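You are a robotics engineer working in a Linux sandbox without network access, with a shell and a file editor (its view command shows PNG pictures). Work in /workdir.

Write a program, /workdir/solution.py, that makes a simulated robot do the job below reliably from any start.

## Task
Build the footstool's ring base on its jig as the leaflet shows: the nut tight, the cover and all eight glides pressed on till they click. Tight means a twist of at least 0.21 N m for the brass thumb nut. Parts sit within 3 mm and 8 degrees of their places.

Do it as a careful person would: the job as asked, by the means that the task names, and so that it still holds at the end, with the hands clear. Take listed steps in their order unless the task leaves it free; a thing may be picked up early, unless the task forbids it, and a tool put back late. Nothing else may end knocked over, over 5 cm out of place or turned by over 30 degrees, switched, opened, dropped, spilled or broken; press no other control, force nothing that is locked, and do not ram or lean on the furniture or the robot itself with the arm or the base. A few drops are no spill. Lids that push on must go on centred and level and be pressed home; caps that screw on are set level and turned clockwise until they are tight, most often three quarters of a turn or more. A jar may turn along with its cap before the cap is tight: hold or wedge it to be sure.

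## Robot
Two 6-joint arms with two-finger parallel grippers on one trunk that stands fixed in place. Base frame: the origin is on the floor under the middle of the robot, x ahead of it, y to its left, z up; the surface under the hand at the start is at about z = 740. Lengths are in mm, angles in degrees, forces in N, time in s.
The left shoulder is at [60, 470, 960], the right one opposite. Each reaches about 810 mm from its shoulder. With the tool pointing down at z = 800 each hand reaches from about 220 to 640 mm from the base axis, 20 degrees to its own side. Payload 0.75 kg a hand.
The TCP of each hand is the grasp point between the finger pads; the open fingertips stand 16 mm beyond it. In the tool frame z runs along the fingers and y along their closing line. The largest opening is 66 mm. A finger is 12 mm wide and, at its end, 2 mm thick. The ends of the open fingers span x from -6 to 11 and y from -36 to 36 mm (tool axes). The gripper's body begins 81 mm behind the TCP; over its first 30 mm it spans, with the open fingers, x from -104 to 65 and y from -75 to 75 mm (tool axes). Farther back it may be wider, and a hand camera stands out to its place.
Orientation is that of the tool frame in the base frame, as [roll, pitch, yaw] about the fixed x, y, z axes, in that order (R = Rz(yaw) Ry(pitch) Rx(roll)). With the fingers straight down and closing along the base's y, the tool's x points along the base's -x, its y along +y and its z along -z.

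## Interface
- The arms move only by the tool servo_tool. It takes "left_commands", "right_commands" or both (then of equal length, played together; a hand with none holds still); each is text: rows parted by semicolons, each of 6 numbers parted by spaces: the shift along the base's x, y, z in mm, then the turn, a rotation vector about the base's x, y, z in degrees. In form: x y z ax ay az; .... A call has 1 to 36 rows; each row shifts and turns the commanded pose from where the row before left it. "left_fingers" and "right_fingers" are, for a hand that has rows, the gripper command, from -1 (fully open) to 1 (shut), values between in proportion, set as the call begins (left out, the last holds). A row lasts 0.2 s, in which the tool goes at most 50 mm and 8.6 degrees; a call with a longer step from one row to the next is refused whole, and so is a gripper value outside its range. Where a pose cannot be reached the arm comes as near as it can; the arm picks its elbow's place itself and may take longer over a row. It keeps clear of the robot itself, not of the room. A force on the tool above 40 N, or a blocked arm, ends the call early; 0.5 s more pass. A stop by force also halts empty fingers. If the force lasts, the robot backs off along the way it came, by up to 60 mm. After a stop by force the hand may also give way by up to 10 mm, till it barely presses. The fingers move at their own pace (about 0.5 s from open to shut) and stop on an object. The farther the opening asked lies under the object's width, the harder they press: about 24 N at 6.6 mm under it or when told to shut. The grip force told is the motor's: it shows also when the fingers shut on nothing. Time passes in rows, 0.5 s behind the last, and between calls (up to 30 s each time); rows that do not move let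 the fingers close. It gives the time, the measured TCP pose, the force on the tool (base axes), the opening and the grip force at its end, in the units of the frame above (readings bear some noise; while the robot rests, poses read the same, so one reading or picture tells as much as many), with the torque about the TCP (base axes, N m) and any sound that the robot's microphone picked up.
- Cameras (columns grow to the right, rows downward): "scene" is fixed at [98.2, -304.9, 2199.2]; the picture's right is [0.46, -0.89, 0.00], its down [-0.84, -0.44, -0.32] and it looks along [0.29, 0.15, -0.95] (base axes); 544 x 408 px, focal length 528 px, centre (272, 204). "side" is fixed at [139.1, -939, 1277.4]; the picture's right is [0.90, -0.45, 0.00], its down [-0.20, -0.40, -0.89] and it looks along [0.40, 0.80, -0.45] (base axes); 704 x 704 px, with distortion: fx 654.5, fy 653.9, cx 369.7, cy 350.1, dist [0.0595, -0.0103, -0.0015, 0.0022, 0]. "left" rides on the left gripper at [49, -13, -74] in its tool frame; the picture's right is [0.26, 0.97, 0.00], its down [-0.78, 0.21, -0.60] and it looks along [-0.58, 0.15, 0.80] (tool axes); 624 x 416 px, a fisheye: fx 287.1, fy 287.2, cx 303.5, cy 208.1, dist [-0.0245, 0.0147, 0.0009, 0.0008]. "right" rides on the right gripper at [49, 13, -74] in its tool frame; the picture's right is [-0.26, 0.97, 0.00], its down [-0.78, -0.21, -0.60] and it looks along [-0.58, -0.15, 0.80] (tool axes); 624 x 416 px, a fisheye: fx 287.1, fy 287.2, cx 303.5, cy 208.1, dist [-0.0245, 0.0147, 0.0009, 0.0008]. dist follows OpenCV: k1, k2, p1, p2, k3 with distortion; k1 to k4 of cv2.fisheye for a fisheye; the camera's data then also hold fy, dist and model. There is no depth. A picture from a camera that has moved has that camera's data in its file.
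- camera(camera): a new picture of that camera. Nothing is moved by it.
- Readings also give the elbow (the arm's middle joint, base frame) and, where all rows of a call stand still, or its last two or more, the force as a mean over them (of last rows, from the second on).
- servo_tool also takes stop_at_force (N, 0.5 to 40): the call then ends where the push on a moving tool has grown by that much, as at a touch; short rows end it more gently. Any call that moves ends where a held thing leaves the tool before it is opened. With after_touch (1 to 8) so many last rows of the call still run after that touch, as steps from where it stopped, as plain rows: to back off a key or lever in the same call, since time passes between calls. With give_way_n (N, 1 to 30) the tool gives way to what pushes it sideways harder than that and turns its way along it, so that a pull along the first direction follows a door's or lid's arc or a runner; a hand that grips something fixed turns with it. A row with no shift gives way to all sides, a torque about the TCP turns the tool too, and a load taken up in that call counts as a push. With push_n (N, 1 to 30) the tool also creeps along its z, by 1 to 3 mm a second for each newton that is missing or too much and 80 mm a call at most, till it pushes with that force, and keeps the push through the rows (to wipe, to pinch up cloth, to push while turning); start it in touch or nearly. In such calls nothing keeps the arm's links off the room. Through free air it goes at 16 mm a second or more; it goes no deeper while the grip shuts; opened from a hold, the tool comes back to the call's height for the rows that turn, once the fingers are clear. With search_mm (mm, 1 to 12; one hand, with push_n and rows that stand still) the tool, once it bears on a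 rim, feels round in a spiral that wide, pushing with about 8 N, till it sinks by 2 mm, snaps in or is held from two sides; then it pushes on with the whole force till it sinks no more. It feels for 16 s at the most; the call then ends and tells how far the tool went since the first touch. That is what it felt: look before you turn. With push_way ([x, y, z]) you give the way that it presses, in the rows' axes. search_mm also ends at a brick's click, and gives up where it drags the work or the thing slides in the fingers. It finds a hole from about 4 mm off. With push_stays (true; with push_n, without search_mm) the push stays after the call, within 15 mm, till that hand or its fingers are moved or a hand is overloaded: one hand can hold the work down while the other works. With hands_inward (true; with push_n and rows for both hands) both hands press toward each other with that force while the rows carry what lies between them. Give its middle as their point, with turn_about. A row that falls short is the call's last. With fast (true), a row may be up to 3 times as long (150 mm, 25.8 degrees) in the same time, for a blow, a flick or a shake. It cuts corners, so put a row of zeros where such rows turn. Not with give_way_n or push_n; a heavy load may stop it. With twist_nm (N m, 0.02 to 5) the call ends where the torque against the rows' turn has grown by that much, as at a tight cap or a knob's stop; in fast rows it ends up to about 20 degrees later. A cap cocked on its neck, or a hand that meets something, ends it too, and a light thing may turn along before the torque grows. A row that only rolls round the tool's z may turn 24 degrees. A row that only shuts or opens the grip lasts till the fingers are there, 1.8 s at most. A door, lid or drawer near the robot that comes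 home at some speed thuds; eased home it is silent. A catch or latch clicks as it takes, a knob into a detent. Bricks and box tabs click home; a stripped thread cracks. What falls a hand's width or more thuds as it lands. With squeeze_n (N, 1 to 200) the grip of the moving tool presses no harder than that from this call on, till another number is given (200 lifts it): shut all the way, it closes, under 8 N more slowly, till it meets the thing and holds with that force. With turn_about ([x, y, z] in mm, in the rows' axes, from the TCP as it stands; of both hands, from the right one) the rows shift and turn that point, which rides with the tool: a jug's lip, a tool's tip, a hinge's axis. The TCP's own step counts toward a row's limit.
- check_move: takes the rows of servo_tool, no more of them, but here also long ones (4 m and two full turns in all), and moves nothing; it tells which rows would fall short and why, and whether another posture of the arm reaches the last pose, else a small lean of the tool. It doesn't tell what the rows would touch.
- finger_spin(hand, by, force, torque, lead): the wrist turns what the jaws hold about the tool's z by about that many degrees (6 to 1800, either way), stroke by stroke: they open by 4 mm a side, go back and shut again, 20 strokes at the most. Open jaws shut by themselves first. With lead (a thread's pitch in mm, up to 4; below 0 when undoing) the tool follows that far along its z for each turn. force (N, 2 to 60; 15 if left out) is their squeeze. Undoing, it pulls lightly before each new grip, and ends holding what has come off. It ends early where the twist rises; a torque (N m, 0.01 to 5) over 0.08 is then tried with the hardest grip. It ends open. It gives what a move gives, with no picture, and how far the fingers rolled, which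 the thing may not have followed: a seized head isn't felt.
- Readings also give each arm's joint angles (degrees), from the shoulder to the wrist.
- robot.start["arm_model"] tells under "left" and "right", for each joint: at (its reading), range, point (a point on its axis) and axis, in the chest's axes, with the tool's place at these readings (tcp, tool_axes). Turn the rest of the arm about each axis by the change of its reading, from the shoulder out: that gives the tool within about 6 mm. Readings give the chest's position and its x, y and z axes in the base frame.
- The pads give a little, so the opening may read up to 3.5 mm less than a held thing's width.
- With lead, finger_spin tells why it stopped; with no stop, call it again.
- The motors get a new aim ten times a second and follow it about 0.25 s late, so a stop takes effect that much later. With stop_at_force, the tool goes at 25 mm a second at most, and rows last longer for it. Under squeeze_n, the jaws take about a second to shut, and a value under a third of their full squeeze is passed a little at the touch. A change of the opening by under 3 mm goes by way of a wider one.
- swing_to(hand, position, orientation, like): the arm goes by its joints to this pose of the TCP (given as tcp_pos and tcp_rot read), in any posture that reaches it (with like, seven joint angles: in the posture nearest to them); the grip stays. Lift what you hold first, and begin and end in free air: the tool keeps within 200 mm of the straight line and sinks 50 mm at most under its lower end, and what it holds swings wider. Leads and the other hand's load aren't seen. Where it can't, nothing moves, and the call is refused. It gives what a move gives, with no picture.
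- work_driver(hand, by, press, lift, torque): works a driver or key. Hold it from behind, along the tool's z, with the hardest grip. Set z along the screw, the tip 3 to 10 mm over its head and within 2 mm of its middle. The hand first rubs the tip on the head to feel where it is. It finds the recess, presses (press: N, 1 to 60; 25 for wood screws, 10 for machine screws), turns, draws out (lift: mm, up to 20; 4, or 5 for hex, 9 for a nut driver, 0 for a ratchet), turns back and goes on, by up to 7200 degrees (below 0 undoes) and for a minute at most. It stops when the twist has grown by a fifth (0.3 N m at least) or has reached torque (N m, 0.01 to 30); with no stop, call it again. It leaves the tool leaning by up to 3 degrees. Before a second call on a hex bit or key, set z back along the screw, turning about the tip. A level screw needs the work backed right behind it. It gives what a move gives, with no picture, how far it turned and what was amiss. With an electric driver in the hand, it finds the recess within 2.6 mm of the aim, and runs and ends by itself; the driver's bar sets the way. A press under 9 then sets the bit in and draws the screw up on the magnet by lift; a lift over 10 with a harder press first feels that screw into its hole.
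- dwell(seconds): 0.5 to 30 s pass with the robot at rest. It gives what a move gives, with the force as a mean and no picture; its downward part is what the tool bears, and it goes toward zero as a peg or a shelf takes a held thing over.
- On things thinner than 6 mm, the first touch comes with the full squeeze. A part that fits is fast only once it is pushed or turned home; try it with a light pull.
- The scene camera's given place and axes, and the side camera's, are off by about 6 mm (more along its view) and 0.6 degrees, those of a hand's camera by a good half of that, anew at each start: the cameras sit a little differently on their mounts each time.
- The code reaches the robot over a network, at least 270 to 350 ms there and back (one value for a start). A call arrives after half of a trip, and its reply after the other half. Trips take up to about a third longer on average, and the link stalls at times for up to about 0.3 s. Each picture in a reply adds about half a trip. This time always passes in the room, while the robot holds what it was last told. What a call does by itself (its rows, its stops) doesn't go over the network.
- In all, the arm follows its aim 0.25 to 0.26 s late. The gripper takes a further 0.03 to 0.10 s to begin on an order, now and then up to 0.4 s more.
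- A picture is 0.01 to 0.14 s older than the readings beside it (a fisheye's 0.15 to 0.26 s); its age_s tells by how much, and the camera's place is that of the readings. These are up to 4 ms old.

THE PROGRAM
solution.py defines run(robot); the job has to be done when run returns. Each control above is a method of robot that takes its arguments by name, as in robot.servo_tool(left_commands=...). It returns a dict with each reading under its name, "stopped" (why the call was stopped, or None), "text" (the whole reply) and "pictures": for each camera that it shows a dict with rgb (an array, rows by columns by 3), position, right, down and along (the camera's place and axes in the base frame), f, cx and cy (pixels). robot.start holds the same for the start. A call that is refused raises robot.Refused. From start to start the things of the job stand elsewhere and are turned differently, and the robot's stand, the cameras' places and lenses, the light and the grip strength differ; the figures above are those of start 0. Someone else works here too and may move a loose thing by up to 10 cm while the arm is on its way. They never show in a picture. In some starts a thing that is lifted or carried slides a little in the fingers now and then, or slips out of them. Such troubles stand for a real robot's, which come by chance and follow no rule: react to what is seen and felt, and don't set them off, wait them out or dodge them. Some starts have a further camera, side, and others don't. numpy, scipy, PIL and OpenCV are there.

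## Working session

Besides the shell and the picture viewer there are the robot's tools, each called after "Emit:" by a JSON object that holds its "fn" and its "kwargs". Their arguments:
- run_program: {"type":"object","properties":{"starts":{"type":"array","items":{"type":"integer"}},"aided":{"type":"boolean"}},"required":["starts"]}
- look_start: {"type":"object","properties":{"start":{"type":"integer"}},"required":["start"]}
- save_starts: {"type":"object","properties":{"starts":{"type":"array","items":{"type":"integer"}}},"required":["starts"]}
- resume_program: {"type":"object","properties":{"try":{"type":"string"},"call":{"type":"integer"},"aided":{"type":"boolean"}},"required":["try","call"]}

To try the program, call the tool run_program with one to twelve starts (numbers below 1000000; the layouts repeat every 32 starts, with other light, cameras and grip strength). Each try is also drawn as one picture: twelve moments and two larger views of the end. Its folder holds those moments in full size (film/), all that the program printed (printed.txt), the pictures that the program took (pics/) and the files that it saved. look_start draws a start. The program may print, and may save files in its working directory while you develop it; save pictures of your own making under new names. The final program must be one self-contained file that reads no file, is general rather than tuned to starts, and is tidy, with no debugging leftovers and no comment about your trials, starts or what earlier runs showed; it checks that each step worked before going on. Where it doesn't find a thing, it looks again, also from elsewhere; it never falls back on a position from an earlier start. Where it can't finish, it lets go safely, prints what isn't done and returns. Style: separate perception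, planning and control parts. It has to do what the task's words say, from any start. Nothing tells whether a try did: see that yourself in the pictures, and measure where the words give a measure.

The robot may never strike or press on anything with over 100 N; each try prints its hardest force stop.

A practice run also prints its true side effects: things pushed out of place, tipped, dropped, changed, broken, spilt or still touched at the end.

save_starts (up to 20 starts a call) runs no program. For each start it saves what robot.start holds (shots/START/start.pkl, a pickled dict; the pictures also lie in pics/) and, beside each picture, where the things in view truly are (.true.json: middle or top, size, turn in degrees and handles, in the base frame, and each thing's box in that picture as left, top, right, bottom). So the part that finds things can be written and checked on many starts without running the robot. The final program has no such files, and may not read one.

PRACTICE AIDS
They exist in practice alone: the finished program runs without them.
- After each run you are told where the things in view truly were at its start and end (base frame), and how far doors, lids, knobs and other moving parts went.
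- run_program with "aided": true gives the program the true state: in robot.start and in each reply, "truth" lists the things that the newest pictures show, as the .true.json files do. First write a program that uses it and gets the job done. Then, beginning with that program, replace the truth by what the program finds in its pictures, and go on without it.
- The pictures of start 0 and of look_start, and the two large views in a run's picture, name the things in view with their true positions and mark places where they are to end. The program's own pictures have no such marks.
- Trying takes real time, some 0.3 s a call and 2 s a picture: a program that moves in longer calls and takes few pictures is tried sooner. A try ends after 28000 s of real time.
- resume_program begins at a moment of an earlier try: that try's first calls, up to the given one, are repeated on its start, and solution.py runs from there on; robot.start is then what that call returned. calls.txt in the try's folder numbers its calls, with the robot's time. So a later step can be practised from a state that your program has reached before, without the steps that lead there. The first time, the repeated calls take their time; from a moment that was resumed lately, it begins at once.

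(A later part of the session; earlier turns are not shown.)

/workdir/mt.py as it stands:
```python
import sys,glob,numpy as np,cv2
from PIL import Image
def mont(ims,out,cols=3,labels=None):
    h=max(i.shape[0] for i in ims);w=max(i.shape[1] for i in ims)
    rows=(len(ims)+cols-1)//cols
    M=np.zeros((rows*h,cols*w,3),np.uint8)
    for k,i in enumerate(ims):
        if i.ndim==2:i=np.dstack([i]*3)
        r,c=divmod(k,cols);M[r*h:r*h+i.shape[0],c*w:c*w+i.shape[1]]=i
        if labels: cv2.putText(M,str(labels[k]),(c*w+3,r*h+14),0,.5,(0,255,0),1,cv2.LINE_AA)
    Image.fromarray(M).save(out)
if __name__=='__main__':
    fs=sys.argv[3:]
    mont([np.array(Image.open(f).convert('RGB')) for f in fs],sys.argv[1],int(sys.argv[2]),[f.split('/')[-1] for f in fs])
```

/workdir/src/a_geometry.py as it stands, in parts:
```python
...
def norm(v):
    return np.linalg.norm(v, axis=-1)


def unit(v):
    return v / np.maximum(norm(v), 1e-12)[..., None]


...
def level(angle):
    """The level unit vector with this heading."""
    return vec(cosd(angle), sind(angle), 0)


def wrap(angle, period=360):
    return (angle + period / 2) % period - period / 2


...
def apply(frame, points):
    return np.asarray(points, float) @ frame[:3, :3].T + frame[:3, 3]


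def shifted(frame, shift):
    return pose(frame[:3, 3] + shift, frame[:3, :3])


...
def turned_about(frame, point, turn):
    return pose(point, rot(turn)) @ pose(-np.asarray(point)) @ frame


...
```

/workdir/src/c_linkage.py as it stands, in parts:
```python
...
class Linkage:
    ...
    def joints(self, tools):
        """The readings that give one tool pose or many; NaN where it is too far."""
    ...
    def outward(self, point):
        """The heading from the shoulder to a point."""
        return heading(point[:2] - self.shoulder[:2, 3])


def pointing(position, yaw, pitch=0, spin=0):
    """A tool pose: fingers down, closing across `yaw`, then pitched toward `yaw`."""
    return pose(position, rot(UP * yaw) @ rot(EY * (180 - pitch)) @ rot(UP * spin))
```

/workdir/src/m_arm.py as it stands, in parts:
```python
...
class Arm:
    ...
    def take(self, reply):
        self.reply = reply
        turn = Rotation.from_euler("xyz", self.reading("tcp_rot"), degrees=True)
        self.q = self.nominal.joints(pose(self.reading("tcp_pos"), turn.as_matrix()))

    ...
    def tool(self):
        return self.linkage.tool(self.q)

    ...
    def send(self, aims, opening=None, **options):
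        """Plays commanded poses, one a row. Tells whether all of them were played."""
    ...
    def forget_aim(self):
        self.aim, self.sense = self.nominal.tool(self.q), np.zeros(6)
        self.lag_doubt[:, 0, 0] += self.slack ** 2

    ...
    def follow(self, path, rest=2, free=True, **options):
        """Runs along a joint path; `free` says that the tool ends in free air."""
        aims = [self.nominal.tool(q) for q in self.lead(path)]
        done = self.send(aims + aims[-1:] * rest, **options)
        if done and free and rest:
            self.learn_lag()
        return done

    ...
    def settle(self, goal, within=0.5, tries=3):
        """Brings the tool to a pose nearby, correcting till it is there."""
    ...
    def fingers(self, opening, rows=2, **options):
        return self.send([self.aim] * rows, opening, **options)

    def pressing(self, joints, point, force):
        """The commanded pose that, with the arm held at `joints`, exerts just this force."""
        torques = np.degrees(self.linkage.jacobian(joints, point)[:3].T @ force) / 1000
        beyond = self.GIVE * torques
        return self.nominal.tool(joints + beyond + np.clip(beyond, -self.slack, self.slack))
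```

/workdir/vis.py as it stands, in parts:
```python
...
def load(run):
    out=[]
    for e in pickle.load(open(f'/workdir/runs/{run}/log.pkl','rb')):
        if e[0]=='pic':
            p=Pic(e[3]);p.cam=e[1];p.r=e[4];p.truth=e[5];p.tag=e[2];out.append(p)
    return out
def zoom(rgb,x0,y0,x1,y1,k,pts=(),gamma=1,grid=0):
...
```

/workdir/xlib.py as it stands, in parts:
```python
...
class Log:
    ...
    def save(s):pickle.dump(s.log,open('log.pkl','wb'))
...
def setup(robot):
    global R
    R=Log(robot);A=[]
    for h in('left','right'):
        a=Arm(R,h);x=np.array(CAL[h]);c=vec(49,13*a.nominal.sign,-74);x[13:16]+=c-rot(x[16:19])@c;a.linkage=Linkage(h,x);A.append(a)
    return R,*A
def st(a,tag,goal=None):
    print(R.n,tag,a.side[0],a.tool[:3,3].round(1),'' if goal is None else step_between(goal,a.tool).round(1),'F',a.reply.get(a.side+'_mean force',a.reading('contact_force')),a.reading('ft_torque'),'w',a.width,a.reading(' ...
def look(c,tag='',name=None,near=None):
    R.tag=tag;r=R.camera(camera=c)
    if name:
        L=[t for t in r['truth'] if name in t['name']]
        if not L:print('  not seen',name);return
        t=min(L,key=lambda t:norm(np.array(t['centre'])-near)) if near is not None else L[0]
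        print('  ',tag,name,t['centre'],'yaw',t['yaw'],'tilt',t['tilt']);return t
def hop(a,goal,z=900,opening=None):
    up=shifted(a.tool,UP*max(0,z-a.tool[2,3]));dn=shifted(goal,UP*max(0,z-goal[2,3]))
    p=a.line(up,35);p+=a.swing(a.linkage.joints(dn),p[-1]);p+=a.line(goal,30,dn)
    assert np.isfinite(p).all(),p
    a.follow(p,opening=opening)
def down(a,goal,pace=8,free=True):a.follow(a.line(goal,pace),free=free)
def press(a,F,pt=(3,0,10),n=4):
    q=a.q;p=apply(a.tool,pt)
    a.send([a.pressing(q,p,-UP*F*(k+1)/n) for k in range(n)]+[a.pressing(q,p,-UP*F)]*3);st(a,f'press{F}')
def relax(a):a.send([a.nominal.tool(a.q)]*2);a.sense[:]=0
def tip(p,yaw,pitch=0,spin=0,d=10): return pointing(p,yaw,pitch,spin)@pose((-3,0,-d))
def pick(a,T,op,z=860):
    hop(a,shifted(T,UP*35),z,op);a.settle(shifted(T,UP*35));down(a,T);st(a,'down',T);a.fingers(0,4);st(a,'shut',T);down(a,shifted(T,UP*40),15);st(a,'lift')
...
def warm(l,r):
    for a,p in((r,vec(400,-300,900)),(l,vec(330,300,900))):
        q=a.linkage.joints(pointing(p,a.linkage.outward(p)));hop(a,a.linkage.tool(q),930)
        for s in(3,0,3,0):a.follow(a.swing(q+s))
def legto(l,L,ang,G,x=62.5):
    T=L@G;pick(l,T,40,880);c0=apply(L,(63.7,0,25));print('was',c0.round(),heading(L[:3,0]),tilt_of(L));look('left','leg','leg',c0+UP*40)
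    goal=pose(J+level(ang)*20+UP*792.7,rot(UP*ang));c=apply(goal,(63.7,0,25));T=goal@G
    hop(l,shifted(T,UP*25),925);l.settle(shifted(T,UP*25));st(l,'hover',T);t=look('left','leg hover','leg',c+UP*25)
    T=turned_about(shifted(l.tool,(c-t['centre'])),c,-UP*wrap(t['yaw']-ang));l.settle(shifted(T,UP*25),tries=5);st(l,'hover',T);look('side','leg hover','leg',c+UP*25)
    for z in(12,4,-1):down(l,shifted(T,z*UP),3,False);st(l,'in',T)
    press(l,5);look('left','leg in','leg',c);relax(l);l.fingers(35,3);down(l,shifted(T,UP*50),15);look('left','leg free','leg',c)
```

```bash
cd /workdir; d=$(ls -d runs/* | tail -1); echo $d; grep -v '^\.\.\.' $d/printed.txt | cut -c1-220
```

```text
runs/009_start5
15 down r [ 574.6 -198.5  791.9] [-0.9  0.5 -0.3  0.4 -0.1  0.4] F [1.21, 0.87, 2.86] [-0.04  0.08  0.06] w 65.9 0.1
16 shut r [ 574.5 -198.6  791.6] [-1.1  0.4 -0.6  0.   0.  -0.4] F [0.77, -0.46, 4.94] [0.21 0.08 0.02] w 54.6 21.8
17 lift r [ 571.3 -199.9  824.9]  F [0.48, 0.33, -6.94] [ 0.01 -0.09  0.01] w 54.6 22.0
   hub hub [574.0, -198.0, 817.0] yaw -173.0 tilt 1
22 hover r [461.2  71.4 816.8] [-1.1 -0.9 20.1 -0.3  0.4  0.1] F [ 8.7 14.9 -6.9] [ 0.03 -0.04 -0.03] w 54.6 22.5
   hub hover hub [464.0, 74.0, 808.0] yaw 179.0 tilt 1
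26 hover r [462.3  71.8 816.2] [ 1.   0.4 19.4 -0.1 -0.4  0.1] F [-0.6  1.8  0.7] [ 0.08 -0.02  0.03] w 54.6 21.4
27 in r [461.8  71.6 798.6] [ 0.5  0.2  1.8  0.2 -0.2 -0.2] F [0.6, 1.29, 1.13] [-0.09  0.09  0.05] w 54.6 22.0
28 press6 r [461.8  71.2 798. ]  F [1.35, 1.67, 5.01] [0.21 0.   0.09] w 54.6 22.1
   hub in hub [464.0, 74.0, 789.0] yaw -180.0 tilt 0
   hub free hub [464.0, 74.0, 789.0] yaw -180.0 tilt 0
39 down l [468.4 378.8 794. ] [-0.7  1.1  0.4  0.1  0.2 -0.1] F [1.28, -1.1, 2.53] [0.02 0.1  0.12] w 39.9 0.1
40 shut l [468.4 379.1 793.4] [-0.7  1.5 -0.2  0.3  0.2 -0.3] F [-0.94, -0.11, 3.11] [-0.15 -0.09 -0.03] w 16.2 21.8
41 lift l [469.4 375.  833.8]  F [-0.36, 0.64, -5.1] [ 0.02 -0.08 -0.08] w 16.2 22.1
was [469. 374. 780.] -90.07718052870912 0.6030100614130902
   leg leg [470.0, 369.0, 822.0] yaw -90.0 tilt 0
46 hover l [408.3 130.9 855. ] [ 0.6  0.7 23.5  0.2  0.4  0.1] F [ 6.7 -6.2 -3.1] [-0.09 -0.02 -0.08] w 16.2 21.6
   leg hover leg [405.0, 135.0, 843.0] yaw 135.0 tilt 1
52 hover l [409.1 128.2 856.6] [ 1.  -0.9 26.9  0.1 -0.2 -0.2] F [ 0.   1.  -4.9] [-0.1  -0.08 -0.04] w 16.2 22.3
   leg hover leg [406.0, 132.0, 845.0] yaw 135.0 tilt 1
54 in l [409.1 130.8 841.4] [ 0.9  1.7 11.7 -0.2  0.   0.4] F [0.86, -1.12, 2.44] [ 0.02  0.04 -0.15] w 16.2 22.5
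55 in l [408.1 129.6 834.8] [-0.1  0.6  5.  -0.2 -0.1  0.3] F [1.67, -1.08, 2.51] [0.03 0.04 0.07] w 16.2 22.2
56 in l [409.3 128.6 832.1] [ 1.2 -0.5  2.4 -0.2 -0.5  0. ] F [-5.35, 5.31, 2.62] [ 0.01 -0.02  0.01] w 16.2 21.9
57 press5 l [409.2 128.8 831.7]  F [0.01, -0.5, 5.86] [-0.07 -0.21 -0.13] w 16.2 21.8
   leg in leg [405.0, 133.0, 820.0] yaw 135.0 tilt 0
   leg free leg [405.0, 133.0, 820.0] yaw 135.0 tilt 0
67 down l [624.7 345.3 762.7] [-0.6 -1.2  0.4 -0.1 -0.2 -0.3] F [2.08, -0.82, 2.13] [0.05 0.1  0.01] w 40.1 0.0
68 shut l [624.5 345.4 761.5] [-0.8 -1.1 -0.8 -0.4 -0.2 -0.3] F [5.96, -0.97, 3.43] [0.14 0.19 0.01] w 16.4 21.9
69 lift l [624.6 346.8 798. ]  F [-0.2, -0.13, -5.01] [-0.09 -0.12 -0.02] w 16.4 21.6
was [622. 346. 748.] -48.828965710289815 22.57232788739282
   leg leg [622.0, 345.0, 787.0] yaw -49.0 tilt 23
74 hover l [521.3  17.4 855.5] [ 0.7  0.1 23.8  0.1  0.1  0.2] F [ 5.3 -6.  -3.6] [-0.04 -0.06  0.08] w 16.4 22.3
   leg hover leg [524.0, 15.0, 844.0] yaw -45.0 tilt 1
80 hover l [521.3  17.5 855.1] [ 0.7  0.3 25.9  0.1  0.3  0.2] F [-7.4  7.5  0.4] [ 0.02 -0.13 -0.06] w 16.4 22.0
   leg hover leg [524.0, 15.0, 843.0] yaw -45.0 tilt 1
82 in l [519.7  17.7 840.5] [-0.9  0.5 11.3 -0.1  0.3  0.2] F [-0.03, 0.16, 1.99] [0.   0.14 0.07] w 16.4 22.4
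83 in l [520.4  17.9 832.2] [-0.2  0.7  3.   0.1 -0.4 -0.1] F [0.39, 0.12, 2.07] [0.01 0.16 0.06] w 16.4 22.0
84 in l [519.9  17.  831.7] [-0.7 -0.2  2.5 -0.2 -0.1 -0.1] F [-8.84, 8.68, 2.18] [-0.03 -0.1   0.  ] w 16.4 22.2
85 press5 l [520.3  16.8 831.5]  F [2.24, -2.13, 6.02] [-0.17 -0.24  0.  ] w 16.4 22.0
   leg in leg [523.0, 14.0, 820.0] yaw -45.0 tilt 0
   leg free leg [523.0, 14.0, 820.0] yaw -45.0 tilt 0
95 down l [360.5 444.  773.2] [ 9.5 -4.3  8.7 -0.4 -2.1 -1.1] F [-10.42, 1.47, 21.93] [0.17 0.58 0.  ] w 39.4 0.1
96 shut l [359.2 444.3 769.8] [ 8.2 -4.   5.3 -0.6 -1.4 -1.1] F [-5.37, 1.02, 10.7] [ 0.11 -0.02 -0.06] w 16.9 22.2
97 lift l [349.9 442.1 814. ]  F [4.61, -1.53, -3.8] [ 0.01 -0.06  0.1 ] w 16.9 21.9
was [357. 452. 753.] -105.47054225212037 15.44551744175667
   leg leg [361.0, 447.0, 800.0] yaw -126.0 tilt 16
102 hover l [400.7  17.8 853.7] [ 0.1  1.3 23.2  0.5 -0.3 -0.6] F [ 2.6 -3.5 -3.6] [-0.11  0.02  0.11] w 17.0 21.5
   leg hover leg [410.0, 17.0, 837.0] yaw -153.0 tilt 2
108 hover l [396.3  13.3 859.3] [ 0.7  0.6 24.8 -0.  -0.2 -0. ] F [ 5.8 -9.9 -3.2] [0.14 0.03 0.06] w 7.9 21.9
   leg hover leg [404.0, 14.0, 838.0] yaw -163.0 tilt 53
110 in l [397.   12.5 847.9] [ 1.3 -0.2 13.5 -0.2 -0.2 -0.2] F [0.45, -1.38, 4.47] [ 0.08 -0.05 -0.13] w 7.9 22.0
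111 in l [397.1  11.5 843.3] [ 1.4 -1.2  8.9 -0.3 -0.7 -0.3] F [0.95, -0.82, 6.81] [ 0.09 -0.07 -0.2 ] w 8.0 21.7
112 in l [395.3  13.  832.6] [-0.3  0.3 -1.8 -0.2 -0.1  0.1] F [1.5, -1.29, 4.06] [ 0.07  0.09 -0.03] w 7.9 21.8
113 press5 l [395.2  15.6 830.3]  F [-1.38, 2.56, 5.32] [-0.17 -0.14 -0.03] w 7.9 21.4
   leg in leg [401.0, 13.0, 809.0] yaw -174.0 tilt 44
   leg free leg [401.0, 13.0, 802.0] yaw -162.0 tilt 20
124 down r [ 472.6 -334.4  766.9] [-0.3 -0.4 -0.1  0.1 -0.3 -0.1] F [0.73, 0.37, 2.55] [-0.02 -0.06 -0.04] w 40.1 0.0
125 shut r [ 472.  -334.3  766.4] [-0.8 -0.2 -0.6  0.2 -0.1 -0.1] F [-0.96, 0.15, 2.78] [ 0.   -0.07 -0.04] w 20.8 22.1
126 lift r [ 475.9 -332.2  816.2]  F [-0.06, -0.63, -4.41] [-0.02 -0.1  -0.02] w 20.8 21.8
   glide glide [474.0, -334.0, 806.0] yaw 37.0 tilt 1
131 hover r [467.6 -68.7 881.1] [ 1.5  0.2 19.1 -0.  -0.1  0. ] F [ 7.6  7.8 -1.9] [-0.09  0.    0.04] w 20.8 22.5
   glide hover glide [467.0, -70.0, 871.0] yaw 63.0 tilt 1
137 hover r [465.2 -69.2 875.5] [ 0.5  0.4 14.4  0.3 -0.4 -0. ] F [10.9 11.7 -1.3] [-0.11 -0.03  0.11] w 20.8 21.8
   !! 138 {'heard': 'snap'} None
138 in r [464.9 -69.4 862.4] [ 0.2  0.3  1.3  0.3 -0.2 -0.2] F [-2.9, -5.36, 3.49] [0.26 0.05 0.09] w 20.8 22.2
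   glide in glide [464.0, -71.0, 853.0] yaw 63.0 tilt 1
140 press5 r [465.  -69.5 862.4]  F [-1.54, -2.0, 6.17] [-0.02  0.08 -0.05] w 20.8 22.0
141 press10 r [465.1 -69.6 862.1]  F [0.51, 0.41, 12.83] [0.1  0.01 0.01] w 20.8 21.7
142 press15 r [465.3 -69.6 861.8]  F [5.7, 5.75, 18.51] [-0.11  0.14 -0.07] w 20.8 21.8
143 press20 r [464.2 -71.  852.7]  F [4.88, 5.87, 18.5] [-0.03  0.17 -0.1 ] w 21.5 22.4
144 press25 r [463.8 -71.2 850.6]  F [6.83, 7.69, 27.36] [-0.05  0.31 -0.08] w 21.6 22.1
145 press30 r [463.8 -71.3 850.5]  F [6.12, 6.89, 33.9] [-0.15  0.47  0.08] w 21.6 22.1
   glide pressed glide [464.0, -71.0, 853.0] yaw 63.0 tilt 0
   glide free glide [464.0, -71.0, 853.0] yaw 63.0 tilt 0
   !! 155 {'right hand out of reach, approached as far as the arm can': "row 5 (row 5: the arm can't take that pose from this posture; short by 9.0 mm and 2.0 degrees)"} None
155 down r [ 483.1 -186.6  782. ] [ 2.3 16.5 15.3  4.3 -1.9  1.4] F [0.1 2.4 3.2] [ 0.07  0.   -0.04] w 39.8 0.9
156 shut r [ 481.6 -184.8  781.7] [ 0.8 18.3 15.   3.9 -2.1  2. ] F [-2.0, 1.33, 4.83] [0.   0.05 0.03] w 20.3 22.3
   !! 157 {'right hand out of reach, approached as far as the arm can': "row 2 (row 2: the arm can't take that pose from this posture; short by 6.0 mm and 1.0 degrees)"} None
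157 lift r [ 487.  -206.3  802.3]  F [ 3.9  3.6 -4.9] [-0.03  0.    0.01] w 20.3 21.8
   glide glide [494.0, -200.0, 787.0] yaw -27.0 tilt 3
162 hover r [563.5 -32.1 877.2] [-0.1 -1.  15.4 -0.5  0.2  0.1] F [ 6.   5.3 -3.8] [ 0.01 -0.11  0.08] w 19.6 22.0
   glide hover glide [573.0, -23.0, 866.0] yaw -24.0 tilt 25
168 hover r [558.3 -36.3 870.5] [ 1.2  1.3  8.3  0.2 -0.2  0.1] F [-6.1 -5.5  3.2] [ 0.    0.04 -0.02] w 19.6 21.9
169 in r [558.6 -36.  864.8] [ 1.6  1.6  2.6  0.5 -0.5  0.1] F [1.77, 2.15, 8.38] [ 0.09 -0.08 -0.01] w 19.6 21.8
   glide in glide [568.0, -27.0, 854.0] yaw -22.0 tilt 14
171 press5 r [558.3 -36.7 863.2]  F [0.16, 0.05, 8.11] [-0.03  0.04 -0.01] w 19.6 21.8
   !! 172 {'heard': 'snap'} None
172 press10 r [557.2 -37.2 861.1]  F [-1.14, -0.5, 15.89] [-0.04  0.05 -0.05] w 19.6 21.8
173 press15 r [557.3 -37.1 860.9]  F [2.02, 2.46, 21.26] [ 0.02  0.14 -0.1 ] w 19.6 22.0
174 press20 r [557.3 -37.2 860.7]  F [1.6, 2.02, 25.45] [ 0.01  0.22 -0.09] w 19.6 22.2
175 press25 r [557.6 -37.2 860.6]  F [4.3, 3.95, 30.39] [0.05 0.2  0.07] w 19.6 21.7
176 press30 r [557.6 -37.2 860.4]  F [3.18, 2.85, 33.5] [0.08 0.22 0.09] w 19.6 22.0
   glide pressed glide [567.0, -29.0, 853.0] yaw -23.0 tilt 0
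   !! 178 {'heard': 'pop'} None
   !! 179 {'heard': 'snap'} None
   glide free glide [567.0, -29.0, 853.0] yaw -23.0 tilt 0
```

```bash
cd /workdir; sed -n 86,92p runs/009_start5/calls.txt; python3 - <<'E'
s=open('xlib.py').read()
s=s.replace("def legto(l,L,ang,G,x=62.5):","def legto(l,L,ang,G,lean=0):").replace("UP*792.7","UP*795").replace("-UP*wrap(t['yaw']-ang));l.settle","-UP*wrap(t['yaw']-ang));T=turned_about(T,apply(goal,(0,0,3)),goal[:3,:3]@unit(vec(125,0,42))*lean);l.settle").replace("print('.'*1900)","")
open('xlib.py','w').write(s)
E
cat >> xlib.py <<'E'
def roundto(r,name,p,g,pitch,op,hov,d=11,yaw=None,Fs=(5,)):
    T=tip(p,r.linkage.outward(p),pitch,0,d);pick(r,T,op,900);look(r.side,'held',name,p+UP*40)
    T=tip(g,r.linkage.outward(g) if yaw is None else yaw,pitch,0,d)
    hop(r,shifted(T,UP*(hov+5)),915);r.settle(shifted(T,UP*(hov+5)));st(r,'hover',T);t=look(r.side,'hover',name,g)
    T=shifted(r.tool,g-t['centre']);r.settle(shifted(T,UP*hov),tries=6);st(r,'hover',T)
    down(r,T,3,False);st(r,'in',T);look(r.side,'in',name,g)
    for F in Fs:press(r,F,n=1)
    look(r.side,'pressed',name,g);return T
E
cat > solution.py <<'E'
import sys
sys.path.insert(0,'/workdir')
from xlib import *
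def run(robot):
    R,l,r=setup(robot)
    try:
        warm(l,r)
        Ls=pickle.load(open('/workdir/v/legs5.pkl','rb'));near=lambda p:min(Ls,key=lambda L:norm(apply(L,(63,0,25))[:2]-p))
        legto(l,shifted(near((357,451)),UP),45,tip(vec(62.5,0,28.8),0,0,0,10),12)
        hop(l,pointing(vec(330,300,900),-40),930)
        T=roundto(r,'disc',vec(547,-281,759),J+UP*809,28,66,23)
        relax(r);r.fingers(66,3);down(r,shifted(T,UP*40),15);look('right','free','disc')
        T=roundto(r,'nut',vec(660,-288,746),J+UP*819,35,50,15,13,yaw=53+40)
        for k in range(4):
            T0=r.tool;c=J+UP*820
            for a in(20,40,60,80):
                Ts=[turned_about(T0,c,-UP*b) for b in np.linspace(a-20,a,4)[1:]];Ts=[shifted(T,UP*(r.tool[2,3]-T[2,3])) for T in Ts]
                r.send([r.pressing(r.linkage.joints(T),c,-UP*4) for T in Ts+Ts[-1:]*2]);st(r,f'turn{a}',turned_about(T0,c,-UP*a))
            look('right','turned','nut')
            relax(r);r.fingers(46,2);T=r.tool;r.follow([r.linkage.joints(turned_about(shifted(T,UP*2),c,UP*b)) for b in np.linspace(0,80,12)[1:]])
            t=look('right','back','nut');r.settle(tip(J+UP*(t['centre'][2]+1),93,35,0,13));r.fingers(0,3);st(r,'regrip')
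    finally:R.save()
E
```

```text
86 146.0 s camera
87 147.5 s servo_tool
88 149.2 s servo_tool
89 151.3 s servo_tool
90 151.6 s camera
91 156.7 s servo_tool
92 158.0 s servo_tool
```

Emit:
{"fn": "resume_program", "kwargs": {"try": "009_start5", "call": 90, "aided": true}}

```text
start 5: the program crashed; ended at 219 s after 37 calls; force stops 0; side effects: none; picture: runs/010_start5/film.png
truly, at the start (base frame, mm): stool leg middle [623.0, 345.0, 750.0], turned -49.0 degrees; stool leg middle [357.0, 451.0, 756.0], turned -105.0 degrees; stool leg middle [469.0, 373.0, 782.0], turned -90.0 degrees; stool leg middle [358.0, 252.0, 752.0], turned -179.0 degrees; stool hub middle [577.0, -197.0, 783.0], turned -172.0 degrees; clamp disc middle [547.0, -281.0, 759.0], turned -90.0 degrees; brass thumb nut middle [660.0, -288.0, 746.0], turned -166.0 degrees; hub cover middle [324.0, -367.0, 750.0], turned -177.0 degrees; ring glide middle [359.0, -262.0, 756.0], turned 41.0 degrees; ring glide middle [519.0, -400.0, 747.0], turned 60.0 degrees; ring glide middle [470.0, -335.0, 756.0], turned 37.0 degrees; ring glide middle [378.0, -407.0, 747.0], turned -88.0 degrees; ring glide middle [390.0, -117.0, 751.0], turned -178.0 degrees; ring glide middle [311.0, -287.0, 756.0], turned 89.0 degrees; ring glide middle [272.0, -193.0, 747.0], turned 91.0 degrees; ring glide middle [484.0, -201.0, 756.0], turned -24.0 degrees
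truly, at the end (base frame, mm): stool leg middle [523.0, 15.0, 820.0], turned -45.0 degrees; stool leg middle [515.0, 144.0, 827.0], turned 21.0 degrees; stool leg middle [404.0, 134.0, 820.0], turned 135.0 degrees; stool leg middle [358.0, 252.0, 752.0], turned -179.0 degrees; stool hub middle [464.0, 74.0, 789.0], turned -180.0 degrees; clamp disc middle [547.0, -281.0, 759.0], turned -90.0 degrees; brass thumb nut middle [660.0, -288.0, 746.0], turned -166.0 degrees; hub cover middle [324.0, -367.0, 750.0], turned -177.0 degrees; ring glide middle [359.0, -262.0, 756.0], turned 41.0 degrees; ring glide middle [519.0, -400.0, 747.0], turned 60.0 degrees; ring glide middle [470.0, -335.0, 756.0], turned 36.0 degrees; ring glide middle [378.0, -407.0, 747.0], turned -88.0 degrees; ring glide middle [390.0, -117.0, 751.0], turned -178.0 degrees; ring glide middle [311.0, -287.0, 756.0], turned 89.0 degrees; ring glide middle [272.0, -193.0, 747.0], turned 91.0 degrees; ring glide middle [484.0, -201.0, 756.0], turned -24.0 degrees
4225212037 15.44551744175667
   leg leg [359.0, 450.0, 790.0] yaw -104.0 tilt 16
21 hover l [523.5 135.7 854.6] [-0.9  1.3 20.8  0.3  0.8  0.4] F [ 15.5 -10.   -1.4] [ 0.12  0.08 -0.08] w 16.6 21.9
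   leg hover leg [521.0, 133.0, 837.0] yaw 46.0 tilt 2
27 hover l [521.4 132.9 856.2] [-6.8 -0.7 18.9 -8.  -8.2 -3. ] F [4.42, -2.71, -2.65] [ 0.01 -0.07  0.02] w 16.6 22.5
   leg hover leg [519.0, 130.0, 839.0] yaw 45.0 tilt 2
29 in l [525.4 135.4 858.5] [-2.8  1.8 21.2 -3.7 -4.5 -1.6] F [0.56, 0.11, -0.31] [-0.08 -0.04 -0.04] w 16.6 22.8
30 in l [525.2 135.3 858.5] [-3.   1.7 21.2 -3.7 -4.5 -1.6] F [1.56, -0.6, -0.78] [-0.09 -0.04 -0.08] w 16.6 22.4
31 in l [525.1 135.2 858.5] [-3.1  1.6 21.2 -3.7 -4.5 -1.7] F [1.19, -0.48, -1.03] [-0.09 -0.06 -0.06] w 16.6 21.8
32 press5 l [522.3 137.7 854.1]  F [-4.44, 2.83, 0.46] [ 0.   -0.13  0.07] w 16.6 22.2
   leg in leg [519.0, 137.0, 837.0] yaw 45.0 tilt 8
   leg free leg [515.0, 144.0, 827.0] yaw 21.0 tilt 81
  r = _umath_linalg.det(a, signature=signature)
Traceback (most recent call last):
  File "solution.py", line 10, in run
    hop(l,pointing(vec(330,300,900),-40),930)
    ~~~^^^^^^^^^^^^^^^^^^^^^^^^^^^^^^^^^^^^^^
  File "/workdir/xlib.py", line 36, in hop
    p=a.line(up,35);p+=a.swing(a.linkage.joints(dn),p[-1]);p+=a.line(goal,30,dn)
                       ~~~~~~~^^^^^^^^^^^^^^^^^^^^^^^^^^^^
  File "<string>", line 106, in swing
  File "<string>", line 93, in step_between
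  File "<string>", line 65, in turn_of
  File "scipy/spatial/transform/_rotation.pyx", line 1159, in scipy.spatial.transform._rotation.Rotation.from_matrix
numpy.linalg.LinAlgError: SVD did not converge
```

```bash
cd /workdir; d=$(ls -d runs/* | tail -1); echo $d; head -n -18 $d/printed.txt | cut -c1-220
```

```text
runs/010_start5
14 down l [355.1 445.3 771.1] [ 0.2 -1.6  4.4 -0.2 -0.2 -0.2] F [-3.81, -0.63, 17.16] [-0.03 -0.17 -0.07] w 39.2 0.1
15 shut l [359.3 444.3 771.9] [ 4.4 -2.6  5.2 -0.3 -1.  -0.2] F [-0.36, -0.16, 15.77] [-0.03  0.01 -0.09] w 16.6 22.1
16 lift l [355.4 444.2 805.4]  F [-1.08, -0.11, -5.28] [-0.03 -0.07  0.07] w 16.6 21.9
was [357. 452. 754.] -105.47054225212037 15.44551744175667
   leg leg [359.0, 450.0, 790.0] yaw -104.0 tilt 16
21 hover l [523.5 135.7 854.6] [-0.9  1.3 20.8  0.3  0.8  0.4] F [ 15.5 -10.   -1.4] [ 0.12  0.08 -0.08] w 16.6 21.9
   leg hover leg [521.0, 133.0, 837.0] yaw 46.0 tilt 2
27 hover l [521.4 132.9 856.2] [-6.8 -0.7 18.9 -8.  -8.2 -3. ] F [4.42, -2.71, -2.65] [ 0.01 -0.07  0.02] w 16.6 22.5
   leg hover leg [519.0, 130.0, 839.0] yaw 45.0 tilt 2
29 in l [525.4 135.4 858.5] [-2.8  1.8 21.2 -3.7 -4.5 -1.6] F [0.56, 0.11, -0.31] [-0.08 -0.04 -0.04] w 16.6 22.8
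30 in l [525.2 135.3 858.5] [-3.   1.7 21.2 -3.7 -4.5 -1.6] F [1.56, -0.6, -0.78] [-0.09 -0.04 -0.08] w 16.6 22.4
31 in l [525.1 135.2 858.5] [-3.1  1.6 21.2 -3.7 -4.5 -1.7] F [1.19, -0.48, -1.03] [-0.09 -0.06 -0.06] w 16.6 21.8
32 press5 l [522.3 137.7 854.1]  F [-4.44, 2.83, 0.46] [ 0.   -0.13  0.07] w 16.6 22.2
   leg in leg [519.0, 137.0, 837.0] yaw 45.0 tilt 8
   leg free leg [515.0, 144.0, 827.0] yaw 21.0 tilt 81
numpy/linalg/_linalg.py:2431: RuntimeWarning: invalid value encountered in det
  r = _umath_linalg.det(a, signature=signature)
Traceback (most recent call last):
```

```bash
cd /workdir; sed -i 's/tip(vec(62.5,0,28.8),0,0,0,10),12)/tip(vec(62.5,0,28.8),0,0,0,13),-12)/' solution.py; python3 - <<'E'
s=open('xlib.py').read()
s=s.replace("    up=shifted(a.tool,UP*max(0,z-a.tool[2,3]));","    up=shifted(a.tool,UP*max(0,z-a.tool[2,3]))\n    while not np.isfinite(a.linkage.joints(up)).all():up=shifted(up,-3*level(a.linkage.outward(up[:3,3])))\n    ")
open('xlib.py','w').write(s)
E
cat > pr.sh <<'E'
d=$(ls -d /workdir/runs/* | tail -1); echo $d; head -c -${1:-1900} $d/printed.txt | cut -c1-220
E
```

```text
(no output)
```

Emit:
{"fn": "resume_program", "kwargs": {"try": "009_start5", "call": 90, "aided": true}}

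```text
start 5: the program ran to its end; ended at 383 s after 141 calls; force stops 0; side effects: rb nut is still touched; picture: runs/011_start5/film.png
truly, at the start (base frame, mm): stool leg middle [623.0, 345.0, 750.0], turned -49.0 degrees; stool leg middle [357.0, 451.0, 756.0], turned -105.0 degrees; stool leg middle [469.0, 373.0, 782.0], turned -90.0 degrees; stool leg middle [358.0, 252.0, 752.0], turned -179.0 degrees; stool hub middle [577.0, -197.0, 783.0], turned -172.0 degrees; clamp disc middle [547.0, -281.0, 759.0], turned -90.0 degrees; brass thumb nut middle [660.0, -288.0, 746.0], turned -166.0 degrees; hub cover middle [324.0, -367.0, 750.0], turned -177.0 degrees; ring glide middle [359.0, -262.0, 756.0], turned 41.0 degrees; ring glide middle [519.0, -400.0, 747.0], turned 60.0 degrees; ring glide middle [470.0, -335.0, 756.0], turned 37.0 degrees; ring glide middle [378.0, -407.0, 747.0], turned -88.0 degrees; ring glide middle [390.0, -117.0, 751.0], turned -178.0 degrees; ring glide middle [311.0, -287.0, 756.0], turned 89.0 degrees; ring glide middle [272.0, -193.0, 747.0], turned 91.0 degrees; ring glide middle [484.0, -201.0, 756.0], turned -24.0 degrees
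truly, at the end (base frame, mm): stool leg middle [523.0, 16.0, 826.0], turned -49.0 degrees; stool leg middle [523.0, 134.0, 822.0], turned 42.0 degrees; stool leg middle [405.0, 134.0, 822.0], turned 138.0 degrees; stool leg middle [358.0, 252.0, 752.0], turned -179.0 degrees; stool hub middle [464.0, 73.0, 795.0], turned 180.0 degrees; clamp disc middle [464.0, 80.0, 816.0], turned -58.0 degrees; brass thumb nut middle [464.0, 82.0, 829.0], turned -44.0 degrees; hub cover middle [324.0, -367.0, 750.0], turned -177.0 degrees; ring glide middle [359.0, -262.0, 756.0], turned 41.0 degrees; ring glide middle [519.0, -400.0, 747.0], turned 60.0 degrees; ring glide middle [470.0, -335.0, 756.0], turned 36.0 degrees; ring glide middle [378.0, -407.0, 747.0], turned -88.0 degrees; ring glide middle [390.0, -117.0, 751.0], turned -178.0 degrees; ring glide middle [311.0, -287.0, 756.0], turned 89.0 degrees; ring glide middle [272.0, -193.0, 747.0], turned 91.0 degrees; ring glide middle [484.0, -201.0, 756.0], turned -24.0 degrees
461.3  70.  838.7] [ 0.1 -0.2 -0.1 -1.2 -0.6 -0.4] F [3.8, 5.31, 6.13] [0.05 0.23 0.05] w 31.1 21.9
92 turn60 r [459.2  70.5 838.7] [-0.9 -0.9 -0.1 -1.5 -0.8 -0.3] F [-2.41, -5.59, 3.4] [0.31 0.12 0.12] w 31.1 21.2
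93 turn80 r [459.1  72.4 838.5] [-0.3 -0.5 -0.3 -2.7 -0.3  0.1] F [-4.57, -10.03, 4.83] [0.31 0.07 0.1 ] w 31.2 22.0
   turned nut [464.0, 74.0, 826.0] yaw -172.0 tilt 0
   back nut [464.0, 74.0, 826.0] yaw -172.0 tilt 0
102 regrip r [464.2  70.  840.9]  F [11.3, 13.17, -0.77] [-0.08  0.1   0.05] w 31.1 22.1
103 turn20 r [462.5  69.8 840. ] [-0.3 -0.4 -0.9 -0.4 -0.2 -0.1] F [5.96, 6.69, 6.61] [0.   0.25 0.1 ] w 31.1 22.2
104 turn40 r [461.7  70.5 839.6] [ 0.1 -0.3 -1.3 -1.  -0.6 -0.5] F [5.19, 7.81, 6.58] [-0.01  0.26  0.02] w 31.1 22.0
105 turn60 r [459.3  70.9 840.2] [-1.3 -0.9 -0.7 -1.9 -0.7 -0.3] F [-3.35, -6.57, 4.76] [0.32 0.08 0.08] w 31.1 22.0
106 turn80 r [460.1  72.8 839.3] [-0.  -0.4 -1.6 -2.6  0.  -0. ] F [-4.17, -9.3, 4.75] [0.4 0.2 0.2] w 31.2 21.8
   turned nut [464.0, 74.0, 826.0] yaw 111.0 tilt 0
   back nut [464.0, 74.0, 826.0] yaw 113.0 tilt 0
115 regrip r [463.3  69.  841.3]  F [6.15, 7.89, -0.91] [ 0.12 -0.04  0.01] w 30.5 22.1
116 turn20 r [462.2  69.6 840.6] [ 0.6  0.1 -0.7 -0.4 -0.4  0. ] F [7.66, 9.07, 5.16] [0.09 0.17 0.1 ] w 30.4 21.9
117 turn40 r [461.6  70.1 840.5] [ 1.3 -0.5 -0.8 -0.8 -0.9 -0.4] F [5.82, 7.55, 5.02] [0.24 0.11 0.06] w 30.4 21.5
118 turn60 r [458.9  71.1 841.2] [-0.5 -1.  -0.1 -1.7 -1.2 -0.2] F [-2.27, -5.53, 3.91] [0.44 0.01 0.14] w 30.3 22.0
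119 turn80 r [460.1  72.7 840.1] [ 1.1 -1.1 -1.2 -2.6 -0.3 -0.2] F [-3.44, -8.99, 4.51] [0.49 0.09 0.17] w 30.5 21.7
   turned nut [464.0, 74.0, 826.0] yaw 30.0 tilt 0
   back nut [464.0, 82.0, 830.0] yaw 31.0 tilt 14
128 regrip r [463.7  69.5 843.9]  F [12.02, 14.49, -0.56] [-0.13  0.08 -0.05] w 29.5 22.5
129 turn20 r [459.5  69.1 842.9] [-2.7 -0.7 -1.  -1.  -0.3  0.4] F [1.38, 0.97, 7.97] [-0.07  0.2   0.17] w 29.4 21.7
130 turn40 r [455.9  70.9 842. ] [-5.   0.2 -1.9 -1.9 -0.6  0.7] F [-0.61, 1.35, 9.96] [-0.29  0.1   0.03] w 29.7 22.2
131 turn60 r [452.7  73.6 841.9] [-7.3  1.6 -2.  -2.4 -1.   0.8] F [-6.1, -8.29, 5.45] [-0.08 -0.05  0.13] w 29.7 21.9
132 turn80 r [450.4  78.  841.2] [-9.1  4.4 -2.7 -3.2 -0.3  1.2] F [-6.31, -8.78, 5.93] [-0.09  0.    0.13] w 29.7 22.1
   turned nut [464.0, 82.0, 830.0] yaw -42.0 tilt 14
   back nut [464.0, 82.0, 829.0] yaw -43.0 tilt 14
141 regrip r [463.6  69.2 842.2]  F [6.3, 8.22, -0.72] [ 0.12 -0.04 -0.04] w 30.4 21.7
```

```bash
sh /workdir/pr.sh
```

```text
/workdir/runs/011_start5
15 down l [355.1 444.5 771.2] [ 0.6 -1.7  1.6 -0.2 -0.  -0.3] F [-1.93, -0.63, 9.31] [ 0.01  0.   -0.04] w 39.5 0.1
16 shut l [357.7 443.9 772.1] [ 3.3 -2.4  2.5 -0.3 -0.8 -0.5] F [0.79, 0.15, 8.48] [-0.03 -0.16 -0.02] w 16.5 21.8
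17 lift l [354.9 443.8 809.1]  F [-0.99, 0.04, -5.13] [-0.03 -0.12  0.01] w 16.5 21.8
was [357. 452. 754.] -105.47054225212037 15.44551744175667
   leg leg [359.0, 451.0, 794.0] yaw -105.0 tilt 16
22 hover l [526.3 137.9 856.8] [ 1.9  3.5 20.   1.1  0.2 -0.6] F [13.3 -8.7 -2.2] [-0.07 -0.01  0.1 ] w 16.5 22.1
   leg hover leg [524.0, 136.0, 839.0] yaw 45.0 tilt 8
28 hover l [527.  135.9 866.9] [ 3.8 -1.7 29.4 -0.6 -0.9  0.4] F [-4.4  3.8 -0.3] [ 0.09  0.06 -0.05] w 16.5 21.8
   leg hover leg [528.0, 131.0, 849.0] yaw 43.0 tilt 15
30 in l [520.8 138.  848.5] [-2.4  0.4 11.   0.  -0.  -0.3] F [1.75, -1.13, 4.51] [0.11 0.01 0.12] w 16.5 22.1
31 in l [523.8 137.5 846.7] [ 0.6 -0.1  9.2 -0.4 -0.1  0.2] F [-9.6, 6.35, 5.39] [ 0.13  0.38 -0.15] w 16.5 22.0
32 in l [523.  138.8 839.2] [-0.1  1.2  1.7 -0.4 -0.6  0.4] F [1.63, -0.67, 4.84] [0.01 0.11 0.04] w 16.5 22.2
33 press5 l [523.1 138.9 838.8]  F [10.42, -7.02, 6.79] [ 0.    0.12 -0.02] w 16.5 21.7
   leg in leg [523.0, 134.0, 822.0] yaw 41.0 tilt 11
   leg free leg [524.0, 134.0, 820.0] yaw 45.0 tilt 0
44 down r [ 545.8 -282.5  772.3] [ 1.1 -0.6  2.2  0.2 -0.2 -0.4] F [-3.32, -1.09, 2.9] [-0.03  0.1  -0.02] w 65.9 0.0
45 shut r [ 547.  -281.7  772.5] [ 2.4  0.3  2.3  0.6 -0.4 -0.3] F [-2.1, -0.22, 2.54] [-0.02 -0.05 -0.04] w 53.0 22.1
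46 lift r [ 542.7 -283.4  806.2]  F [0.77, -0.4, -6.08] [ 0.08 -0.06  0.06] w 53.0 22.2
   held disc [544.0, -283.0, 793.0] yaw -89.0 tilt 1
51 hover r [461.4  70.8 844.7] [-1.1 -1.2 24.6 -0.4  0.4  0.2] F [ 3.4  5.4 -4.9] [-0.05 -0.1  -0.02] w 53.0 21.6
   hover disc [463.0, 72.0, 831.0] yaw -57.0 tilt 0
58 hover r [462.3  72.1 844.9] [-0.2 -0.7 22.2 -0.1  0.1  0. ] F [-3.8 -4.8  0.5] [-0.02  0.07 -0.08] w 53.0 22.2
59 in r [462.1  71.6 823.7] [-0.4 -1.2  1.  -0.2 -0.2  0.2] F [-0.27, -1.27, 1.47] [-0.13  0.07  0.05] w 53.0 22.1
   in disc [463.0, 73.0, 810.0] yaw -57.0 tilt 1
61 press5 r [462.   71.5 823.4]  F [6.83, 10.77, 5.87] [-0.13 -0.01 -0.12] w 53.0 22.3
   pressed disc [463.0, 73.0, 810.0] yaw -57.0 tilt 1
   free disc [463.0, 73.0, 809.0] yaw -56.0 tilt 0
71 down r [ 654.7 -289.4  759.2] [-0.5  0.1  0.8 -0.1 -0.3 -0. ] F [-3.76, -0.01, 2.89] [-0.06  0.11 -0.05] w 49.9 0.2
72 shut r [ 655.4 -289.4  759.2] [ 0.1  0.1  0.8  0.  -0.5 -0.1] F [0.6, 0.15, 1.87] [-0.03  0.15  0.02] w 31.2 22.1
73 lift r [ 657.1 -288.   804.9]  F [0.64, -0.04, -5.15] [ 0.02 -0.1   0.05] w 31.2 21.8
   held nut [663.0, -286.0, 792.0] yaw -166.0 tilt 0
78 hover r [465.2  68.4 852.9] [ 0.9 -0.6 21.6  0.2  0.3 -0.2] F [12.2 15.  -2.7] [-0.06  0.1   0.  ] w 31.2 22.2
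   hover nut [466.0, 74.0, 840.0] yaw -91.0 tilt 2
85 hover r [462.1  67.3 842.4] [-1.1 -1.1 10.5 -0.7  0.   0.1] F [ -9.5 -10.8   0.2] [-0.05  0.08  0.1 ] w 31.2 22.3
86 in r [464.1  69.2 839. ] [ 0.9  0.8  7.   0.7 -0.  -0.1] F [-5.96, -6.46, 7.27] [-0.18  0.04  0.01] w 31.1 22.0
   in nut [465.0, 75.0, 826.0] yaw -92.0 tilt 0
88 press5 r [464.3  69.3 838.8]  F [5.65, 5.23, 8.42] [-0.03 -0.02  0.11] w 31.1 21.8
   pressed nut [465.0, 75.0, 826.0] yaw -92.0 tilt 0
90 turn20 r [462.7  69.1 838.9] [ 0.  -0.4  0.1 -0.3 -0.2  0.2] F [5.6, 6.03, 5.87] [0.09 0.17 0.08] w 31.1 22.0
91 turn40 r [461.3  70.  838.7] [ 0.1 -0.2 -0.1 -1.2 -0.6 -0.4] F [3.8, 5.31, 6.13] [0.05 0.23 0.05] w 31.1 21.9
92 turn60 r [459.2  70.5 838.7] [-0.9 -0.9 -0.1 -1.5 -0.8 -0.3] F [-2.41, -5.59, 3.4] [0.31 0.12 0.12] w 31.1 21.2
93 turn80 r [459.1  72.4 838.5] [-0.3 -0.5 -0.3 -2.7 -0.3  0.1] F [-4.57, -10.03, 4.83] [0.31 0.07 0.1 ] w 31.2 22.0
   turned nut [464.0, 74.0, 826.0] yaw -172.0 tilt 0
   back nut [464.0, 74.0, 826.0] yaw -172.0 tilt 0
102 regrip r [464.2  70.  840.9]  F [11.3, 13.17, -0.77] [-0.08  0.1   0.05] w 31.1 22.1
103 turn20 r [462.5  69.8 840. ] [-0.3 -0.4 -0.9 -0.4 -0.2 -0.1] F [5.96, 6
```

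```bash
cd /workdir; sed -n '1p;176,181p' runs/011_start5/calls.txt; wc -l runs/011_start5/calls.txt
cat > solution.py <<'E'
import sys
sys.path.insert(0,'/workdir')
from xlib import *
def run(robot):
    R,l,r=setup(robot)
    try:
        r.send([shifted(r.aim,UP*6)],50);r.fingers(50);r.forget_aim();down(r,shifted(r.tool,UP*50),10);hop(r,pointing(vec(400,-300,900),20),930)
        warm(l,r)
        T=pointing(J+UP*(826+12),-44+60);hop(l,shifted(T,UP*25),900,50);t=look('left','set','nut');l.settle(shifted(T,UP*20),tries=5);down(l,T,4);l.settle(T,tries=5);st(l,'at',T)
        for k in range(4):
            l.take(R.finger_spin(hand='left',by=720,force=15,torque=.3,lead=1.25));st(l,'spin');print(l.reply['time'],l.q);look('left','spun','nut')
        l.forget_aim();down(l,shifted(l.tool,UP*40),10);look('left','done','nut')
    finally:R.save()
E
```

```text
1 2.3 s servo_tool
176 298.4 s servo_tool
177 298.8 s camera
178 300.6 s servo_tool
179 301.0 s camera
180 303.0 s servo_tool
181 304.9 s servo_tool
231 runs/011_start5/calls.txt
```

Emit:
{"fn": "resume_program", "kwargs": {"try": "011_start5", "call": 179, "aided": true}}

```text
start 5: the program ran to its end; ended at 561 s after 37 calls; force stops 0; side effects: none; picture: runs/012_start5/film.png
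truly, at the start (base frame, mm): stool leg middle [623.0, 345.0, 750.0], turned -49.0 degrees; stool leg middle [357.0, 451.0, 756.0], turned -105.0 degrees; stool leg middle [469.0, 373.0, 782.0], turned -90.0 degrees; stool leg middle [358.0, 252.0, 752.0], turned -179.0 degrees; stool hub middle [577.0, -197.0, 783.0], turned -172.0 degrees; clamp disc middle [547.0, -281.0, 759.0], turned -90.0 degrees; brass thumb nut middle [660.0, -288.0, 746.0], turned -166.0 degrees; hub cover middle [324.0, -367.0, 750.0], turned -177.0 degrees; ring glide middle [359.0, -262.0, 756.0], turned 41.0 degrees; ring glide middle [519.0, -400.0, 747.0], turned 60.0 degrees; ring glide middle [470.0, -335.0, 756.0], turned 37.0 degrees; ring glide middle [378.0, -407.0, 747.0], turned -88.0 degrees; ring glide middle [390.0, -117.0, 751.0], turned -178.0 degrees; ring glide middle [311.0, -287.0, 756.0], turned 89.0 degrees; ring glide middle [272.0, -193.0, 747.0], turned 91.0 degrees; ring glide middle [484.0, -201.0, 756.0], turned -24.0 degrees
truly, at the end (base frame, mm): stool leg middle [523.0, 14.0, 820.0], turned -45.0 degrees; stool leg middle [524.0, 134.0, 820.0], turned 45.0 degrees; stool leg middle [404.0, 134.0, 820.0], turned 135.0 degrees; stool leg middle [358.0, 252.0, 752.0], turned -179.0 degrees; stool hub middle [464.0, 74.0, 789.0], turned 179.0 degrees; clamp disc middle [463.0, 75.0, 809.0], turned -65.0 degrees; brass thumb nut middle [464.0, 74.0, 826.0], turned 49.0 degrees; hub cover middle [324.0, -367.0, 750.0], turned -177.0 degrees; ring glide middle [359.0, -262.0, 756.0], turned 41.0 degrees; ring glide middle [519.0, -400.0, 747.0], turned 60.0 degrees; ring glide middle [470.0, -335.0, 756.0], turned 36.0 degrees; ring glide middle [378.0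, -407.0, 747.0], turned -88.0 degrees; ring glide middle [390.0, -117.0, 751.0], turned -178.0 degrees; ring glide middle [311.0, -287.0, 756.0], turned 89.0 degrees; ring glide middle [272.0, -193.0, 747.0], turned 91.0 degrees; ring glide middle [484.0, -201.0, 756.0], turned -24.0 degrees
   set nut [464.0, 75.0, 826.0] yaw -92.0 tilt 0
27 at l [464.7  74.2 838.9] [ 0.7  0.2  0.9 -0.1 -0.1  0.1] F [ 9.8 -9.  -1.3] [ 0.05  0.   -0.1 ] w 50.6 0.1
   !! 28 {'fingers rolled': 224.0, 'strokes': 5} None
28 spin l [465.8  71.9 820.3]  F [2.37, -1.36, 4.76] [ 0.19 -0.05  0.07] w 66.1 0.1
407.7 [  43.97   53.54   49.93    0.28   77.41 -175.09]
   spun nut [464.0, 74.0, 826.0] yaw 48.0 tilt 0
   !! 30 {'fingers rolled': 3.0, 'strokes': 3} the arm has no room for the strokes
30 spin l [468.   71.3 820.4]  F [-2.1  3.3  2.1] [-0.09 -0.18  0.07] w 51.9 14.4
460.3 [  44.11   55.47   46.15   -0.43   80.52 -175.22]
   spun nut [464.0, 74.0, 826.0] yaw 48.0 tilt 0
   !! 32 {'fingers rolled': 3.0, 'strokes': 3} the arm has no room for the strokes
32 spin l [468.7  69.1 819.9]  F [-4.7  4.1 -1. ] [-0.05 -0.11  0.06] w 52.1 14.3
511.6 [  44.41   58.61   40.15   -0.95   85.34 -174.93]
   spun nut [464.0, 74.0, 826.0] yaw 48.0 tilt 0
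   !! 34 {'fingers rolled': 2.0, 'strokes': 2} the force on the tool changed by as much as was asked; the commanded pose is now the measured one
34 spin l [469.4  64.8 858.2]  F [-6.7  6.9 -2.3] [-0.05 -0.1   0.06] w 65.8 0.0
557.8 [  44.68   59.3    31.45   -0.99   93.65 -174.7 ]
   spun nut [464.0, 74.0, 826.0] yaw 49.0 tilt 0
   done nut [464.0, 74.0, 826.0] yaw 49.0 tilt 0
```

```bash
sh /workdir/pr.sh
```

```text
/workdir/runs/012_start5
```

```bash
cd /workdir; ls runs/012_start5/film runs/012_start5/pics; python3 - <<'E'
from vis import *
P=load('012_start5');Q=load('011_start5')
print([(p.cam,p.tag) for p in Q])
mont([zoom(p.rgb,150,60,450,280,2,gamma=.8) for p in [Q[6],Q[10],Q[11],Q[13],P[0],P[1]]],'v/a.png',2)
L=pickle.load(open('runs/012_start5/log.pkl','rb'))
print(L[27][3]['text'])
E
```

```text
runs/012_start5/film:
00_151s.png
01_169s.png
02_179s.png
03_203s.png
04_226s.png
05_256s.png
06_270s.png
07_301s.png
08_336s.png
09_460s.png
10_512s.png
11_561s.png

runs/012_start5/pics:
217_right.json
217_right.png
234_left.json
234_left.png
249_left.json
249_left.png
252_left.json
252_left.png
255_left.json
255_left.png
258_left.json
258_left.png
260_left.json
260_left.png
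[('left', 'leg'), ('left', 'leg hover'), ('side', 'leg hover'), ('left', 'leg in'), ('left', 'leg free'), ('right', 'held'), ('right', 'hover'), ('right', 'in'), ('right', 'pressed'), ('right', 'free'), ('right', 'held'), ('right', 'hover'), ('right', 'in'), ('right', 'pressed'), ('right', 'turned'), ('right', 'back'), ('right', 'turned'), ('right', 'back'), ('right', 'turned'), ('right', 'back'), ('right', 'turned'), ('right', 'back')]
time: 407.7
left_tcp_pos: [466.4, 76.6, 820.5]
left_tcp_rot: [179.8, 0.9, -39.0]
left_contact_force: [4.5, -4.4, 5.5]
left_mean force: [2.37, -1.36, 4.76]
left_ft_torque: [0.19, -0.05, 0.07]
left_width: 66.1
left_finger_force: 0.1
left_joint angles: [44.0, 53.6, 0.0, 49.8, 0.2, 77.4, -175.1]
left_elbow: [258.7, 279.6, 1087.7]
right_tcp_pos: [407.6, -295.2, 910.4]
right_tcp_rot: [-176.9, 4.3, -149.8]
right_contact_force: [0.9, -0.3, -0.6]
right_mean force: [0.41, 0.43, -0.36]
right_ft_torque: [-0.01, -0.03, 0.0]
right_width: 50.1
right_finger_force: 0.0
right_joint angles: [28.2, 9.2, 0.0, 108.0, -3.4, 58.4, -0.2]
right_elbow: [152.1, -418.8, 1245.7]
chest position: [-0.1, -0.1, 960.0]
chest axes: [[1.0, 0.0, 0.0001], [0.0, 1.0, 0.0], [-0.0001, 0.0, 1.0]]
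fingers rolled: 224.0
strokes: 5
```

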